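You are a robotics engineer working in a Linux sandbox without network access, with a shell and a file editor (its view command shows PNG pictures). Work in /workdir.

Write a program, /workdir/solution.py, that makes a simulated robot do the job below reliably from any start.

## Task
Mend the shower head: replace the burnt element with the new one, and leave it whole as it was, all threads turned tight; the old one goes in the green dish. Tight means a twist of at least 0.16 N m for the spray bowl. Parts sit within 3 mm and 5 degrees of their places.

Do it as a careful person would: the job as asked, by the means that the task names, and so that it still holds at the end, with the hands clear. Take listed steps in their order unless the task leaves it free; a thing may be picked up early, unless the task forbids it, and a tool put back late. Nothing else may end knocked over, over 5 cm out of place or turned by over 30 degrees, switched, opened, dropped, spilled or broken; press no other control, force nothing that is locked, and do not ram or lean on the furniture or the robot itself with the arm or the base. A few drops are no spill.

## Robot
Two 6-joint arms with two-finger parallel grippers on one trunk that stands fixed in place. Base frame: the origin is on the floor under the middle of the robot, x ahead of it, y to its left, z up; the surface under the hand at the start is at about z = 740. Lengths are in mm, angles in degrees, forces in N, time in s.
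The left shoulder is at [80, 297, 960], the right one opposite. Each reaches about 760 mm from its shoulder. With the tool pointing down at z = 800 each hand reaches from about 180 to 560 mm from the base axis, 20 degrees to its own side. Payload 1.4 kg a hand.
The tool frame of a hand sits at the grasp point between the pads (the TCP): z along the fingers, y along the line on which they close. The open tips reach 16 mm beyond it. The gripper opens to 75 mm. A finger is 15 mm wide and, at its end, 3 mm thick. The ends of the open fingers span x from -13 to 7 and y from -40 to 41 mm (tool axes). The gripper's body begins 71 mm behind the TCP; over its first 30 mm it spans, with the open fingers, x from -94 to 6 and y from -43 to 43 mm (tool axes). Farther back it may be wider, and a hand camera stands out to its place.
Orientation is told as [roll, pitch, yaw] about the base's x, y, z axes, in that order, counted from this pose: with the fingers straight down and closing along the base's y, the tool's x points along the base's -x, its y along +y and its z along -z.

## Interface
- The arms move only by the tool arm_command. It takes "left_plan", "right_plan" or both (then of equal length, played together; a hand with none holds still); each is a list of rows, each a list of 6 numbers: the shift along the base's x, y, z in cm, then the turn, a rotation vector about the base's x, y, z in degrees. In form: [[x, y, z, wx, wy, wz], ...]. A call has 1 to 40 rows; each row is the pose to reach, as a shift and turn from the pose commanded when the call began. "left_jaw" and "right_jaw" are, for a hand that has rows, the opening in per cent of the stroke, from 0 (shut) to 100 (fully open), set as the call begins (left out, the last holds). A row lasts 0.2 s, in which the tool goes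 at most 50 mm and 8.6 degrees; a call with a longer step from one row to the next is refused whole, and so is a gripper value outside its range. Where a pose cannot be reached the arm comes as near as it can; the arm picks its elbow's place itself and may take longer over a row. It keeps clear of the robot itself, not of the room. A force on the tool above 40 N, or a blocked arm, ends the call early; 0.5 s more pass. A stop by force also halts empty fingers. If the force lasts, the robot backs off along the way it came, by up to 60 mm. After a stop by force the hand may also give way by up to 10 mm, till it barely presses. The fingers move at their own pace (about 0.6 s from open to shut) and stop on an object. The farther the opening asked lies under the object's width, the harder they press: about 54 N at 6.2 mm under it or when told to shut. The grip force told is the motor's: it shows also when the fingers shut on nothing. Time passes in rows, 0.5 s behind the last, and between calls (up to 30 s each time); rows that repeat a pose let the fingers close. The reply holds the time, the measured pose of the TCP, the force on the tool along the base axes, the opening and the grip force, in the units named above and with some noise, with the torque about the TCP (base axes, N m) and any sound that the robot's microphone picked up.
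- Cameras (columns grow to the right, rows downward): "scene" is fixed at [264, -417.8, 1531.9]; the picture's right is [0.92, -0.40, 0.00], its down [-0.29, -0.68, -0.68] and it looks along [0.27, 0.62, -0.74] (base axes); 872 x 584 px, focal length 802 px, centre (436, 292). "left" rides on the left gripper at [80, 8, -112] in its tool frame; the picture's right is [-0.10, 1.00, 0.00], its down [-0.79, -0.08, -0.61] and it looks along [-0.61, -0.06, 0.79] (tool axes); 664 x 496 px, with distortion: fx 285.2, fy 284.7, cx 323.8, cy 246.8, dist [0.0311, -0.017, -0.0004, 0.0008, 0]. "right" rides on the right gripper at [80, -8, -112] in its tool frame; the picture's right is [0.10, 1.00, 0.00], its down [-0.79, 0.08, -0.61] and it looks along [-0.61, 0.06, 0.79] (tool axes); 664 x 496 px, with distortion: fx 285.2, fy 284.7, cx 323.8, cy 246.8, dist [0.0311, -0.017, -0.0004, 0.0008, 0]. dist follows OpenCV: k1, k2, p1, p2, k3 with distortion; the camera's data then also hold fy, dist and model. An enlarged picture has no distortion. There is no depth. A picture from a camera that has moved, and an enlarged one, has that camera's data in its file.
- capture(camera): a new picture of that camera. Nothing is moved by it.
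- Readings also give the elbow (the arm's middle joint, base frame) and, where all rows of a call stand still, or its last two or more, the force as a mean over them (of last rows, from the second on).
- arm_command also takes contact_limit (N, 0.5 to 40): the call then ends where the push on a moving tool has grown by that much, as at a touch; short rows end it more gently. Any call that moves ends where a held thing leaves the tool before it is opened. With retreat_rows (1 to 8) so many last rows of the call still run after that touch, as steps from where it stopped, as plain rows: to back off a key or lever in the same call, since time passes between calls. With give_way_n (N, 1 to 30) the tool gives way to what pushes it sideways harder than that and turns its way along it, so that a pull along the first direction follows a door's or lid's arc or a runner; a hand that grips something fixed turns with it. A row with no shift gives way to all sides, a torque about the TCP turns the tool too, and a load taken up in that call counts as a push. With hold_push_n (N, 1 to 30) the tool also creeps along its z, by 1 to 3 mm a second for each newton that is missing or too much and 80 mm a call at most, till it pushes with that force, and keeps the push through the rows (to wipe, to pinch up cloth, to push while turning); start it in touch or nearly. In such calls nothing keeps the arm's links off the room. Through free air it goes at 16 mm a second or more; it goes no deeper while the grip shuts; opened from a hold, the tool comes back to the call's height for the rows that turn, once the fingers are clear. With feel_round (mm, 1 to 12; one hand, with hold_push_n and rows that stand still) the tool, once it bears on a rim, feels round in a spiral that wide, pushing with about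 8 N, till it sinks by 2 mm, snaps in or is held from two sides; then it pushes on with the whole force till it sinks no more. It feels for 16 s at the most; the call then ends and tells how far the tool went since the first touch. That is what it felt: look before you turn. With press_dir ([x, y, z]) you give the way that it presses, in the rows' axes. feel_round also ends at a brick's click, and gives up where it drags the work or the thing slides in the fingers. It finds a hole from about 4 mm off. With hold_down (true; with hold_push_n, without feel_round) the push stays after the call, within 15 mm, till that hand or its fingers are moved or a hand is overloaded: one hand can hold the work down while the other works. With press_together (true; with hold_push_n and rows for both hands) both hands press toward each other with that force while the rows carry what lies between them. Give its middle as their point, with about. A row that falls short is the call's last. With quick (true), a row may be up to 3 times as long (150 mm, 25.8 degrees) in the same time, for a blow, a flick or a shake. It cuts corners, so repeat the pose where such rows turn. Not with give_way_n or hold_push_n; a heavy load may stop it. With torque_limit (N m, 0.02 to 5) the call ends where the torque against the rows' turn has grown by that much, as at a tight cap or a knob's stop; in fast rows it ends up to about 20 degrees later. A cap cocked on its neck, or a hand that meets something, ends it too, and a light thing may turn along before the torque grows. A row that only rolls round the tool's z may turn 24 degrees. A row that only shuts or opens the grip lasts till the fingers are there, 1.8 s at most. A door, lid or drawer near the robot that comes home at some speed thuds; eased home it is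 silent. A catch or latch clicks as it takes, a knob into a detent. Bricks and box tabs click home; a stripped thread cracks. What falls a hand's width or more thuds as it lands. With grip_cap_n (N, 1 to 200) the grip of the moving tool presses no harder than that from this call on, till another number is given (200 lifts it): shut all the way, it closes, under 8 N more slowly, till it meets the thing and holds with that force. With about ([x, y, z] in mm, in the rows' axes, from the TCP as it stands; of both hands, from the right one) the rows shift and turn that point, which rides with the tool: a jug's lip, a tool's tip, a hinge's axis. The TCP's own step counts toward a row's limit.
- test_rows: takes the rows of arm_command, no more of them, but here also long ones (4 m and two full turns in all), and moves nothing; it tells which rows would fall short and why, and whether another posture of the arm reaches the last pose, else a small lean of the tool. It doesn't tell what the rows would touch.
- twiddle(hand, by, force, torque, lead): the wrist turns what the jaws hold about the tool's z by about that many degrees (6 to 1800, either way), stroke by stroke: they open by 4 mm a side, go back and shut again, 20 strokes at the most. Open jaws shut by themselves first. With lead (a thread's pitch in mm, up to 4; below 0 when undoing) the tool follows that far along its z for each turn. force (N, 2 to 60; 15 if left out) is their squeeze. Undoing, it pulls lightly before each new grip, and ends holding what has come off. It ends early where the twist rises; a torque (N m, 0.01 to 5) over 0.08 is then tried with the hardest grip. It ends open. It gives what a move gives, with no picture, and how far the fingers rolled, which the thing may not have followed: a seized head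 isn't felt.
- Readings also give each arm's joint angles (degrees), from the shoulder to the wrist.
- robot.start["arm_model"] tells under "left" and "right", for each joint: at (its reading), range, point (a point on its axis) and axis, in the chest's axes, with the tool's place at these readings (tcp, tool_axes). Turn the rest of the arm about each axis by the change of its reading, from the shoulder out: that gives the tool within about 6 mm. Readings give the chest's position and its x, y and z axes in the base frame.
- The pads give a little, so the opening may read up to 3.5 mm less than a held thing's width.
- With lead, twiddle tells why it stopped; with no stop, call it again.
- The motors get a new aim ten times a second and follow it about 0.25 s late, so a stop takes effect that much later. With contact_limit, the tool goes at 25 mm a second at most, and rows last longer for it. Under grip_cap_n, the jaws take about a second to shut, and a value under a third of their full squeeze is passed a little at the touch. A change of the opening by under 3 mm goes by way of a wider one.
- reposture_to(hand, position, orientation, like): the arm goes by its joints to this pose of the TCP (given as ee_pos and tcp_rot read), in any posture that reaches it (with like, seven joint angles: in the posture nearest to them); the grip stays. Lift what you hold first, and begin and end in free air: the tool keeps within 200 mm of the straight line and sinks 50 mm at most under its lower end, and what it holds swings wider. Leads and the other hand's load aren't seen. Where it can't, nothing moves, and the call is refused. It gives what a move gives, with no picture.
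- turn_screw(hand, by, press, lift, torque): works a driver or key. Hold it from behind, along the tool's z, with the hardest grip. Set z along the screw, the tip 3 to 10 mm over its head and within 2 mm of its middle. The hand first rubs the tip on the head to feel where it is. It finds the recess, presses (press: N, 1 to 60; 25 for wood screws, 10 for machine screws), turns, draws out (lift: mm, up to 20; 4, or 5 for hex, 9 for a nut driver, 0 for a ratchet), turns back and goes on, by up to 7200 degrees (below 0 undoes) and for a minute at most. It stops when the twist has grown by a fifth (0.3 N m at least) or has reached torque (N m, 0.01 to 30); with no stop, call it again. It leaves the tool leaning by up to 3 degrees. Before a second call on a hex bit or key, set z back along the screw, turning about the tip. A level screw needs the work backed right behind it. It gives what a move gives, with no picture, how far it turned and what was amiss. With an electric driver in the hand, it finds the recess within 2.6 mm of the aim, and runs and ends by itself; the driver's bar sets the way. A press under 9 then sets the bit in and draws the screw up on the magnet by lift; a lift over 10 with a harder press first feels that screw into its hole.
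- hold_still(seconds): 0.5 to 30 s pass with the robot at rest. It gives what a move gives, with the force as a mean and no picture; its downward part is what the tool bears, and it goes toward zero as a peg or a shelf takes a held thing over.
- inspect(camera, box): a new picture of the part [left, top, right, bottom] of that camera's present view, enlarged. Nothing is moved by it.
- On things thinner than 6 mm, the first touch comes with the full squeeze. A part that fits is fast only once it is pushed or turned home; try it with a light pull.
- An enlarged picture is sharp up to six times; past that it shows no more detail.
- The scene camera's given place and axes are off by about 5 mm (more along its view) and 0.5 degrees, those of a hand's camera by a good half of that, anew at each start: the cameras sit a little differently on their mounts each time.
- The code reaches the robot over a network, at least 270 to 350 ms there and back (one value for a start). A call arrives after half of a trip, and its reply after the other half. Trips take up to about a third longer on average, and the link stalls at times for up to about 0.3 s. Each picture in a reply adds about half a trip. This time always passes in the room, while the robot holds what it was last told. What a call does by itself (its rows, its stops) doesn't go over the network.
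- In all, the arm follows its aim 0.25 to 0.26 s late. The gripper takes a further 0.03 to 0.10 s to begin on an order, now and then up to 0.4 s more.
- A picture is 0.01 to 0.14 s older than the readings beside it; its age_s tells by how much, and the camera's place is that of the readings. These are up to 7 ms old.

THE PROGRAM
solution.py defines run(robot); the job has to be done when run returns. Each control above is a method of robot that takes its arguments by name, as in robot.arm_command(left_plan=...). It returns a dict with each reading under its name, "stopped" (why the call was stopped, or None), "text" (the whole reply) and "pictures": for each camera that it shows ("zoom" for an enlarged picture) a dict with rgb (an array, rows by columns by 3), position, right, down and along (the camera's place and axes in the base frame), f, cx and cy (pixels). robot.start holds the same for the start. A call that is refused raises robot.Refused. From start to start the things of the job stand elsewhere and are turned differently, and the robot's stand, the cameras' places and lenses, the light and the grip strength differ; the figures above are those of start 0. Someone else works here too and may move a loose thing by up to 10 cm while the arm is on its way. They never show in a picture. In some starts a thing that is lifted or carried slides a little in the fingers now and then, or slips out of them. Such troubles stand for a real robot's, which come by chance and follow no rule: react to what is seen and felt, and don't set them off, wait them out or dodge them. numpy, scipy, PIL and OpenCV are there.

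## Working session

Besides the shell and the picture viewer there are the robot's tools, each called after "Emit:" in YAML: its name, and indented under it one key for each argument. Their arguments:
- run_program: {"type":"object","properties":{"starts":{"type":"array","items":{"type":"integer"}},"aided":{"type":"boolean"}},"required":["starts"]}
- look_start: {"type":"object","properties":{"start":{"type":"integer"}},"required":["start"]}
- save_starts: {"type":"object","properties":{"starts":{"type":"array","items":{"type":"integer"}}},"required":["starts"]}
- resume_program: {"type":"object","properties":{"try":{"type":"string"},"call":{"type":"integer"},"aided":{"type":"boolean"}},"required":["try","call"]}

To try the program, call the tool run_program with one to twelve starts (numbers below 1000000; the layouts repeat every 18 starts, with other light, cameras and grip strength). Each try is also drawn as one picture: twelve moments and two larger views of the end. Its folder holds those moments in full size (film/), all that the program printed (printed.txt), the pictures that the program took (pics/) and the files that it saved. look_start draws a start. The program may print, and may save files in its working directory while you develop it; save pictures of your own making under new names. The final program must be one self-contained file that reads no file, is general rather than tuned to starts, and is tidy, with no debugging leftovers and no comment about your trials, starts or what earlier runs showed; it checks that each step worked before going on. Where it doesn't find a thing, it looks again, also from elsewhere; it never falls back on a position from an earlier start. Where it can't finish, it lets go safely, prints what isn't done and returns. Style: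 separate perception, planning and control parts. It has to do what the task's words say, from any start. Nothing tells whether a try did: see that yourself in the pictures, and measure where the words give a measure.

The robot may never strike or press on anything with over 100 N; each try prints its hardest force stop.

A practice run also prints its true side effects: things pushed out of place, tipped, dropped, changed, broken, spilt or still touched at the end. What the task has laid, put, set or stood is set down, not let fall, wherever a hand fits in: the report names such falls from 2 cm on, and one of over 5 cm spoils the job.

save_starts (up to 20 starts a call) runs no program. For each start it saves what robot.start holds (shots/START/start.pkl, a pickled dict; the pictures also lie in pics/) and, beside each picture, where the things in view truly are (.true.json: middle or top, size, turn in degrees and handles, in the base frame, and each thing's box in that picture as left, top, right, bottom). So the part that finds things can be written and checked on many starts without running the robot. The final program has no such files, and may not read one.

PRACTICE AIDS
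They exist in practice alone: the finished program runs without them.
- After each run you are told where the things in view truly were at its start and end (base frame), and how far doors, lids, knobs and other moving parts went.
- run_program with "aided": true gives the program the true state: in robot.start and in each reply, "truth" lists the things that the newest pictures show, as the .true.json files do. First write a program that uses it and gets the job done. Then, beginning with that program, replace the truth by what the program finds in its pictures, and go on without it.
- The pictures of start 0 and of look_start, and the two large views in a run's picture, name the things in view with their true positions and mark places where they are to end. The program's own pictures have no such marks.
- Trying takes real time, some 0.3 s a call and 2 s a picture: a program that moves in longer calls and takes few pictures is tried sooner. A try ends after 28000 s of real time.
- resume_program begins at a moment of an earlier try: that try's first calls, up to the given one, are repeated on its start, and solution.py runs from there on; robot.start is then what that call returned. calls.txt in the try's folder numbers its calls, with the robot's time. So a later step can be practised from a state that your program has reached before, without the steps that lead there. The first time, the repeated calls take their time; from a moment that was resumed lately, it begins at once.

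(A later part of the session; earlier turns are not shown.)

Emit:
run_program:
  starts: [212,214,303,313,326,333,347,14,16,304,305,312]
  aided: true

```text
start 212: the program ran to its end; ended at 1114 s after 539 calls; force stops 0; side effects: none; picture: runs/052_start212/film.png
truly, at the start (base frame, mm): new element middle [433.0, -92.0, 776.0], turned 23.0 degrees; spray bowl middle [525.0, 40.0, 824.0], turned -90.0 degrees; scrap dish top [525.0, -225.0, 756.0], turned -90.0 degrees; shower housing middle [557.0, 40.0, 774.0], turned -90.0 degrees; green dish middle [525.0, -225.0, 763.0], turned -90.0 degrees
truly, at the end (base frame, mm): new element middle [525.0, 41.0, 808.0], turned -93.0 degrees; spray bowl middle [525.0, 41.0, 824.0], turned -91.0 degrees; burnt element middle [534.0, -233.0, 778.0], turned -105.0 degrees; scrap dish top [525.0, -225.0, 756.0], turned -90.0 degrees
100 Trouble: the spray bowl slipped out of the fingers
187 Trouble: the new element isn't where it was
340 Trouble: the new element doesn't click in
539 The shower head is mended.

start 214: the program ran to its end; ended at 753 s after 340 calls; force stops 0; side effects: none; picture: runs/052_start214/film.png
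truly, at the start (base frame, mm): new element middle [498.0, 121.0, 776.0], turned 136.0 degrees; spray bowl middle [475.0, 240.0, 824.0], turned -90.0 degrees; scrap dish top [372.0, 105.0, 756.0], turned -10.0 degrees; green dish middle [372.0, 105.0, 763.0], turned -10.0 degrees; shower housing middle [507.0, 240.0, 774.0], turned -90.0 degrees; shower work board middle [535.0, 240.0, 761.0], turned -90.0 degrees
truly, at the end (base frame, mm): new element middle [475.0, 242.0, 808.0], turned 88.0 degrees; spray bowl middle [475.0, 242.0, 824.0], turned -107.0 degrees; burnt element middle [394.0, 94.0, 778.0], turned -98.0 degrees; scrap dish top [372.0, 105.0, 756.0], turned -10.0 degrees
340 The shower head is mended.

start 303: the program ran to its end; ended at 688 s after 323 calls; force stops 0; side effects: none; picture: runs/052_start303/film.png
truly, at the start (base frame, mm): new element middle [532.0, 87.0, 776.0], turned 104.0 degrees; spray bowl middle [475.0, 190.0, 824.0], turned -90.0 degrees; scrap dish top [475.0, -75.0, 756.0], turned -90.0 degrees; shower housing middle [507.0, 190.0, 774.0], turned -90.0 degrees; green dish middle [475.0, -75.0, 763.0], turned -90.0 degrees; shower work board middle [535.0, 190.0, 761.0], turned -90.0 degrees
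truly, at the end (base frame, mm): new element middle [475.0, 191.0, 808.0], turned 90.0 degrees; spray bowl middle [475.0, 191.0, 824.0], turned -92.0 degrees; burnt element middle [461.0, -77.0, 772.0], turned -115.0 degrees; scrap dish top [475.0, -75.0, 756.0], turned -90.0 degrees
323 The shower head is mended.

start 313: the program ran to its end; ended at 743 s after 334 calls; force stops 0; side effects: none; picture: runs/052_start313/film.png
truly, at the start (base frame, mm): new element middle [428.0, 121.0, 776.0], turned 178.0 degrees; spray bowl middle [525.0, 140.0, 824.0], turned -90.0 degrees; scrap dish top [525.0, -125.0, 756.0], turned -90.0 degrees; shower housing middle [556.0, 140.0, 774.0], turned -90.0 degrees; green dish middle [525.0, -125.0, 763.0], turned -90.0 degrees; shower work board middle [585.0, 140.0, 761.0], turned -90.0 degrees
truly, at the end (base frame, mm): spray bowl middle [526.0, 140.0, 824.0], turned -90.0 degrees; burnt element middle [521.0, -137.0, 772.0], turned -115.0 degrees; scrap dish top [525.0, -125.0, 756.0], turned -90.0 degrees
334 The shower head is mended.

start 326: the program ran to its end; ended at 764 s after 340 calls; force stops 0; side effects: none; picture: runs/052_start326/film.png
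truly, at the start (base frame, mm): new element middle [428.0, 244.0, 776.0], turned -169.0 degrees; spray bowl middle [525.0, 240.0, 824.0], turned -90.0 degrees; scrap dish top [525.0, -25.0, 756.0], turned -90.0 degrees; shower housing middle [557.0, 240.0, 774.0], turned -90.0 degrees; green dish middle [525.0, -25.0, 763.0], turned -90.0 degrees; shower work board middle [585.0, 240.0, 761.0], turned -90.0 degrees
truly, at the end (base frame, mm): spray bowl middle [525.0, 242.0, 824.0], turned -107.0 degrees; burnt element middle [521.0, -14.0, 772.0], turned -118.0 degrees; scrap dish top [525.0, -25.0, 756.0], turned -90.0 degrees
340 The shower head is mended.

start 333: the program ran to its end; ended at 759 s after 327 calls; force stops 0; side effects: none; picture: runs/052_start333/film.png
truly, at the start (base frame, mm): new element middle [374.0, 106.0, 776.0], turned 179.0 degrees; spray bowl middle [475.0, 140.0, 824.0], turned -90.0 degrees; scrap dish top [493.0, -102.0, 756.0], turned -16.0 degrees; shower housing middle [506.0, 140.0, 774.0], turned -90.0 degrees; shower work board middle [535.0, 140.0, 761.0], turned -90.0 degrees; green dish middle [493.0, -102.0, 763.0], turned -16.0 degrees
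truly, at the end (base frame, mm): spray bowl middle [475.0, 142.0, 824.0], turned -91.0 degrees; burnt element middle [480.0, -89.0, 772.0], turned -117.0 degrees; scrap dish top [493.0, -102.0, 756.0], turned -16.0 degrees
327 The shower head is mended.

start 347: the program ran to its end; ended at 768 s after 353 calls; force stops 0; side effects: none; picture: runs/052_start347/film.png
truly, at the start (base frame, mm): new element middle [457.0, 154.0, 768.0], turned -154.0 degrees; spray bowl middle [475.0, 240.0, 824.0], turned -90.0 degrees; scrap dish top [475.0, -25.0, 756.0], turned -90.0 degrees; green dish middle [475.0, -25.0, 763.0], turned -90.0 degrees; shower housing middle [506.0, 240.0, 774.0], turned -90.0 degrees; shower work board middle [535.0, 240.0, 761.0], turned -90.0 degrees
truly, at the end (base frame, mm): spray bowl middle [474.0, 242.0, 824.0], turned -106.0 degrees; burnt element middle [458.0, -50.0, 772.0], turned -114.0 degrees; scrap dish top [475.0, -25.0, 756.0], turned -90.0 degrees
353 The shower head is mended.

start 14: the program ran to its end; ended at 755 s after 346 calls; force stops 0; side effects: none; picture: runs/052_start14/film.png
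truly, at the start (base frame, mm): new element middle [433.0, -92.0, 776.0], turned 23.0 degrees; spray bowl middle [525.0, 40.0, 824.0], turned -90.0 degrees; scrap dish top [525.0, -225.0, 756.0], turned -90.0 degrees; green dish middle [525.0, -225.0, 763.0], turned -90.0 degrees; shower housing middle [556.0, 40.0, 774.0], turned -90.0 degrees; shower work board middle [585.0, 40.0, 761.0], turned -90.0 degrees
truly, at the end (base frame, mm): new element middle [525.0, 41.0, 808.0], turned 91.0 degrees; spray bowl middle [525.0, 41.0, 824.0], turned -93.0 degrees; burnt element middle [536.0, -231.0, 778.0], turned -105.0 degrees; scrap dish top [525.0, -225.0, 756.0], turned -90.0 degrees
346 The shower head is mended.

start 16: the program ran to its end; ended at 720 s after 331 calls; force stops 0; side effects: none; picture: runs/052_start16/film.png
truly, at the start (base frame, mm): new element middle [498.0, 121.0, 776.0], turned 136.0 degrees; spray bowl middle [475.0, 240.0, 824.0], turned -90.0 degrees; scrap dish top [372.0, 105.0, 756.0], turned -10.0 degrees; green dish middle [372.0, 105.0, 763.0], turned -10.0 degrees; shower housing middle [507.0, 240.0, 774.0], turned -90.0 degrees; shower work board middle [535.0, 240.0, 761.0], turned -90.0 degrees
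truly, at the end (base frame, mm): new element middle [475.0, 241.0, 808.0], turned 88.0 degrees; spray bowl middle [475.0, 241.0, 824.0], turned -106.0 degrees; burnt element middle [372.0, 103.0, 772.0], turned -113.0 degrees; scrap dish top [372.0, 105.0, 756.0], turned -10.0 degrees; shower housing middle [506.0, 241.0, 774.0], turned -91.0 degrees
331 The shower head is mended.

start 304: the program ran to its end; ended at 719 s after 333 calls; force stops 0; side effects: none; picture: runs/052_start304/film.png
truly, at the start (base frame, mm): new element middle [498.0, 121.0, 776.0], turned 136.0 degrees; spray bowl middle [475.0, 240.0, 824.0], turned -90.0 degrees; scrap dish top [372.0, 105.0, 756.0], turned -10.0 degrees; green dish middle [372.0, 105.0, 763.0], turned -10.0 degrees; shower housing middle [507.0, 240.0, 774.0], turned -90.0 degrees; shower work board middle [535.0, 240.0, 761.0], turned -90.0 degrees
truly, at the end (base frame, mm): new element middle [475.0, 241.0, 808.0], turned 87.0 degrees; spray bowl middle [475.0, 241.0, 824.0], turned -92.0 degrees; burnt element middle [395.0, 91.0, 778.0], turned -97.0 degrees; scrap dish top [372.0, 105.0, 756.0], turned -10.0 degrees; shower housing middle [506.0, 241.0, 774.0], turned -91.0 degrees
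146 Trouble: the new element isn't where it was
333 The shower head is mended.

start 305: the program ran to its end; ended at 724 s after 332 calls; force stops 0; side effects: none; picture: runs/052_start305/film.png
truly, at the start (base frame, mm): new element middle [493.0, 79.0, 776.0], turned 94.0 degrees; spray bowl middle [475.0, 190.0, 824.0], turned -90.0 degrees; scrap dish top [376.0, -3.0, 756.0], turned 134.0 degrees; green dish middle [376.0, -3.0, 763.0], turned 134.0 degrees; shower housing middle [507.0, 190.0, 774.0], turned -90.0 degrees; shower work board middle [535.0, 190.0, 761.0], turned -90.0 degrees
truly, at the end (base frame, mm): new element middle [475.0, 191.0, 808.0], turned 90.0 degrees; spray bowl middle [475.0, 191.0, 824.0], turned -91.0 degrees; burnt element middle [390.0, -14.0, 778.0], turned -108.0 degrees; scrap dish top [376.0, -3.0, 756.0], turned 134.0 degrees
332 The shower head is mended.

start 312: the program ran to its end; ended at 746 s after 335 calls; force stops 0; side effects: none; picture: runs/052_start312/film.png
truly, at the start (base frame, mm): new element middle [610.0, 122.0, 776.0], turned 146.0 degrees; spray bowl middle [525.0, 240.0, 824.0], turned -90.0 degrees; scrap dish top [525.0, -25.0, 756.0], turned -90.0 degrees; green dish middle [525.0, -25.0, 763.0], turned -90.0 degrees; shower housing middle [557.0, 240.0, 774.0], turned -90.0 degrees; shower work board middle [585.0, 240.0, 761.0], turned -90.0 degrees
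truly, at the end (base frame, mm): new element middle [525.0, 242.0, 808.0], turned 88.0 degrees; spray bowl middle [525.0, 242.0, 824.0], turned -91.0 degrees; burnt element middle [513.0, -24.0, 772.0], turned -111.0 degrees; scrap dish top [525.0, -25.0, 756.0], turned -90.0 degrees
335 The shower head is mended.
```

```bash
cd /workdir; python dev/rev.py 052; ls runs/052_start313 | head -20
```

```text
052_start14 prepare@0 remove_bowl@10 remove_chamber@106 <F20@119> discard_burnt@124 <pop@138> insert_new@152 <F11@189> refit_chamber@194 refit_bowl@228 <reach@342> withdraw@344
    min: BOWL=0.63@264 resting ELEMENT=0.78@7 shape=0.6@13 dots=0.8@249 HOUSING_SIDE=0.48@258 CHAMBER=0.8@200 HOUSING=0.84@128 ELEMENT=0.74@192 pins=0.68@171
052_start16 prepare@0 remove_bowl@10 remove_chamber@96 discard_burnt@115 <pop@130> insert_new@144 <snap@178> refit_chamber@183 refit_bowl@217 withdraw@329
    min: BOWL=0.5@40 resting ELEMENT=0.79@7 shape=0.58@220 dots=0.59@15 HOUSING_SIDE=0.49@86 CHAMBER=0.32@108 HOUSING=0.78@120 ELEMENT=0.72@146 pins=0.64@161
052_start212 prepare@0 remove_bowl@10 <stop@100> 
    !100 Trouble: the spray bowl slipped out of the fingers remove_chamber@136 discard_burnt@154 <pop@170> insert_new@184 
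    !187 Trouble: the new element isn't where it was <reach@233> <reach@236> <reach@239> <reach@245> <reach@251> <reach@272> <reach@275> <reach@278> <reach@281> <reach@284> <reach@287> <reach@290> <reach@293> <reach@314> <reach@317> <reach@320> <reach@323> <reach@326> <reach@329> <reach@332> <reach@335> 
    !340 Trouble: the new element doesn't click in <reach@342> <reach@345> <reach@348> <reach@351> <reach@354> <reach@357> <reach@363> <snap@375> refit_chamber@380 refit_bowl@417 <reach@535> withdraw@537
    min: BOWL=0.61@60 resting ELEMENT=0.85@7 shape=0.59@420 dots=0.0@106 HOUSING_SIDE=0.48@440 resting BOWL=0.98@104 CHAMBER=0.68@382 HOUSING=0.75@344 ELEMENT=0.27@186 pins=0.28@217
052_start214 prepare@0 remove_bowl@17 remove_chamber@103 discard_burnt@129 <pop@146> insert_new@160 <snap@192> refit_chamber@197 refit_bowl@228 withdraw@338
    min: BOWL=0.71@30 resting ELEMENT=0.0@9 shape=0.61@231 dots=0.78@243 HOUSING_SIDE=0.49@93 CHAMBER=0.73@128 HOUSING=0.84@134 ELEMENT=0.72@162 pins=0.7@167
052_start303 prepare@0 remove_bowl@10 remove_chamber@94 discard_burnt@112 <pop@129> insert_new@143 <snap@175> refit_chamber@180 refit_bowl@208 withdraw@321
    min: BOWL=0.61@43 resting ELEMENT=0.88@7 shape=0.58@211 dots=0.54@43 HOUSING_SIDE=0.5@236 CHAMBER=0.68@186 HOUSING=0.78@117 ELEMENT=0.68@145 pins=0.54@161
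052_start304 prepare@0 remove_bowl@10 remove_chamber@96 discard_burnt@114 <pop@129> insert_new@143 
    !146 Trouble: the new element isn't where it was <snap@182> refit_chamber@187 refit_bowl@218 withdraw@331
    min: BOWL=0.7@4 resting ELEMENT=0.84@150 shape=0.57@221 dots=0.58@15 HOUSING_SIDE=0.5@242 CHAMBER=0.7@108 HOUSING=0.81@119 ELEMENT=0.27@145 pins=0.65@157
052_start305 prepare@0 remove_bowl@10 remove_chamber@102 discard_burnt@120 <pop@139> insert_new@153 <snap@183> refit_chamber@188 refit_bowl@217 withdraw@330
    min: BOWL=0.66@311 resting ELEMENT=0.9@7 shape=0.55@220 dots=0.72@311 HOUSING_SIDE=0.5@92 CHAMBER=0.75@114 HOUSING=0.79@125 ELEMENT=0.79@155 pins=0.35@164
052_start312 prepare@0 remove_bowl@15 remove_chamber@103 discard_burnt@125 <pop@140> insert_new@154 <snap@177> refit_chamber@182 refit_bowl@213 withdraw@333
    min: BOWL=0.58@4 resting ELEMENT=0.0@8 shape=0.52@215 dots=0.0@230 HOUSING_SIDE=0.34@242 CHAMBER=0.79@109 HOUSING=0.79@130 ELEMENT=0.78@156 pins=0.61@161
052_start313 prepare@0 remove_bowl@10 remove_chamber@100 discard_burnt@118 <pop@133> insert_new@147 <snap@181> refit_chamber@186 refit_bowl@217 withdraw@332
    min: BOWL=0.69@254 resting ELEMENT=0.88@7 shape=0.57@220 dots=0.59@232 HOUSING_SIDE=0.49@249 CHAMBER=0.86@102 HOUSING=0.78@212 ELEMENT=0.88@127 pins=0.74@167
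052_start326 prepare@0 remove_bowl@10 remove_chamber@94 discard_burnt@114 <pop@131> insert_new@145 <snap@181> refit_chamber@186 refit_bowl@220 withdraw@338
    min: BOWL=0.73@17 resting ELEMENT=0.79@7 shape=0.59@223 dots=0.74@15 HOUSING_SIDE=0.47@250 CHAMBER=0.72@188 HOUSING=0.83@119 ELEMENT=0.81@147 pins=0.73@152
052_start333 prepare@0 remove_bowl@10 remove_chamber@100 discard_burnt@118 <pop@133> insert_new@148 <snap@173> refit_chamber@178 refit_bowl@209 withdraw@325
    min: BOWL=0.66@294 resting ELEMENT=0.78@7 shape=0.57@212 dots=0.77@246 HOUSING_SIDE=0.49@236 CHAMBER=0.79@180 HOUSING=0.78@123 ELEMENT=0.91@127 pins=0.68@165
052_start347 prepare@0 remove_bowl@10 remove_chamber@94 discard_burnt@112 <pop@127> insert_new@141 <snap@187> refit_chamber@192 refit_bowl@228 withdraw@351
    min: BOWL=0.74@92 resting ELEMENT=0.76@7 shape=0.53@231 dots=0.0@243 HOUSING_SIDE=0.37@335 CHAMBER=0.74@226 HOUSING=0.75@115 ELEMENT=0.76@143 pins=0.6@164
calls.txt
film
film.png
fit004_001_BOWL.jpg
fit007_002_resting.jpg
fit008_003_shape.jpg
fit009_004_shape.jpg
fit012_005_shape.jpg
fit013_006_shape.jpg
fit015_007_BOWL.jpg
fit017_008_BOWL.jpg
fit019_009_BOWL.jpg
fit021_010_BOWL.jpg
fit023_011_BOWL.jpg
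fit025_012_BOWL.jpg
fit027_013_BOWL.jpg
fit029_014_BOWL.jpg
fit031_015_BOWL.jpg
fit033_016_BOWL.jpg
fit038_017_BOWL.jpg
```

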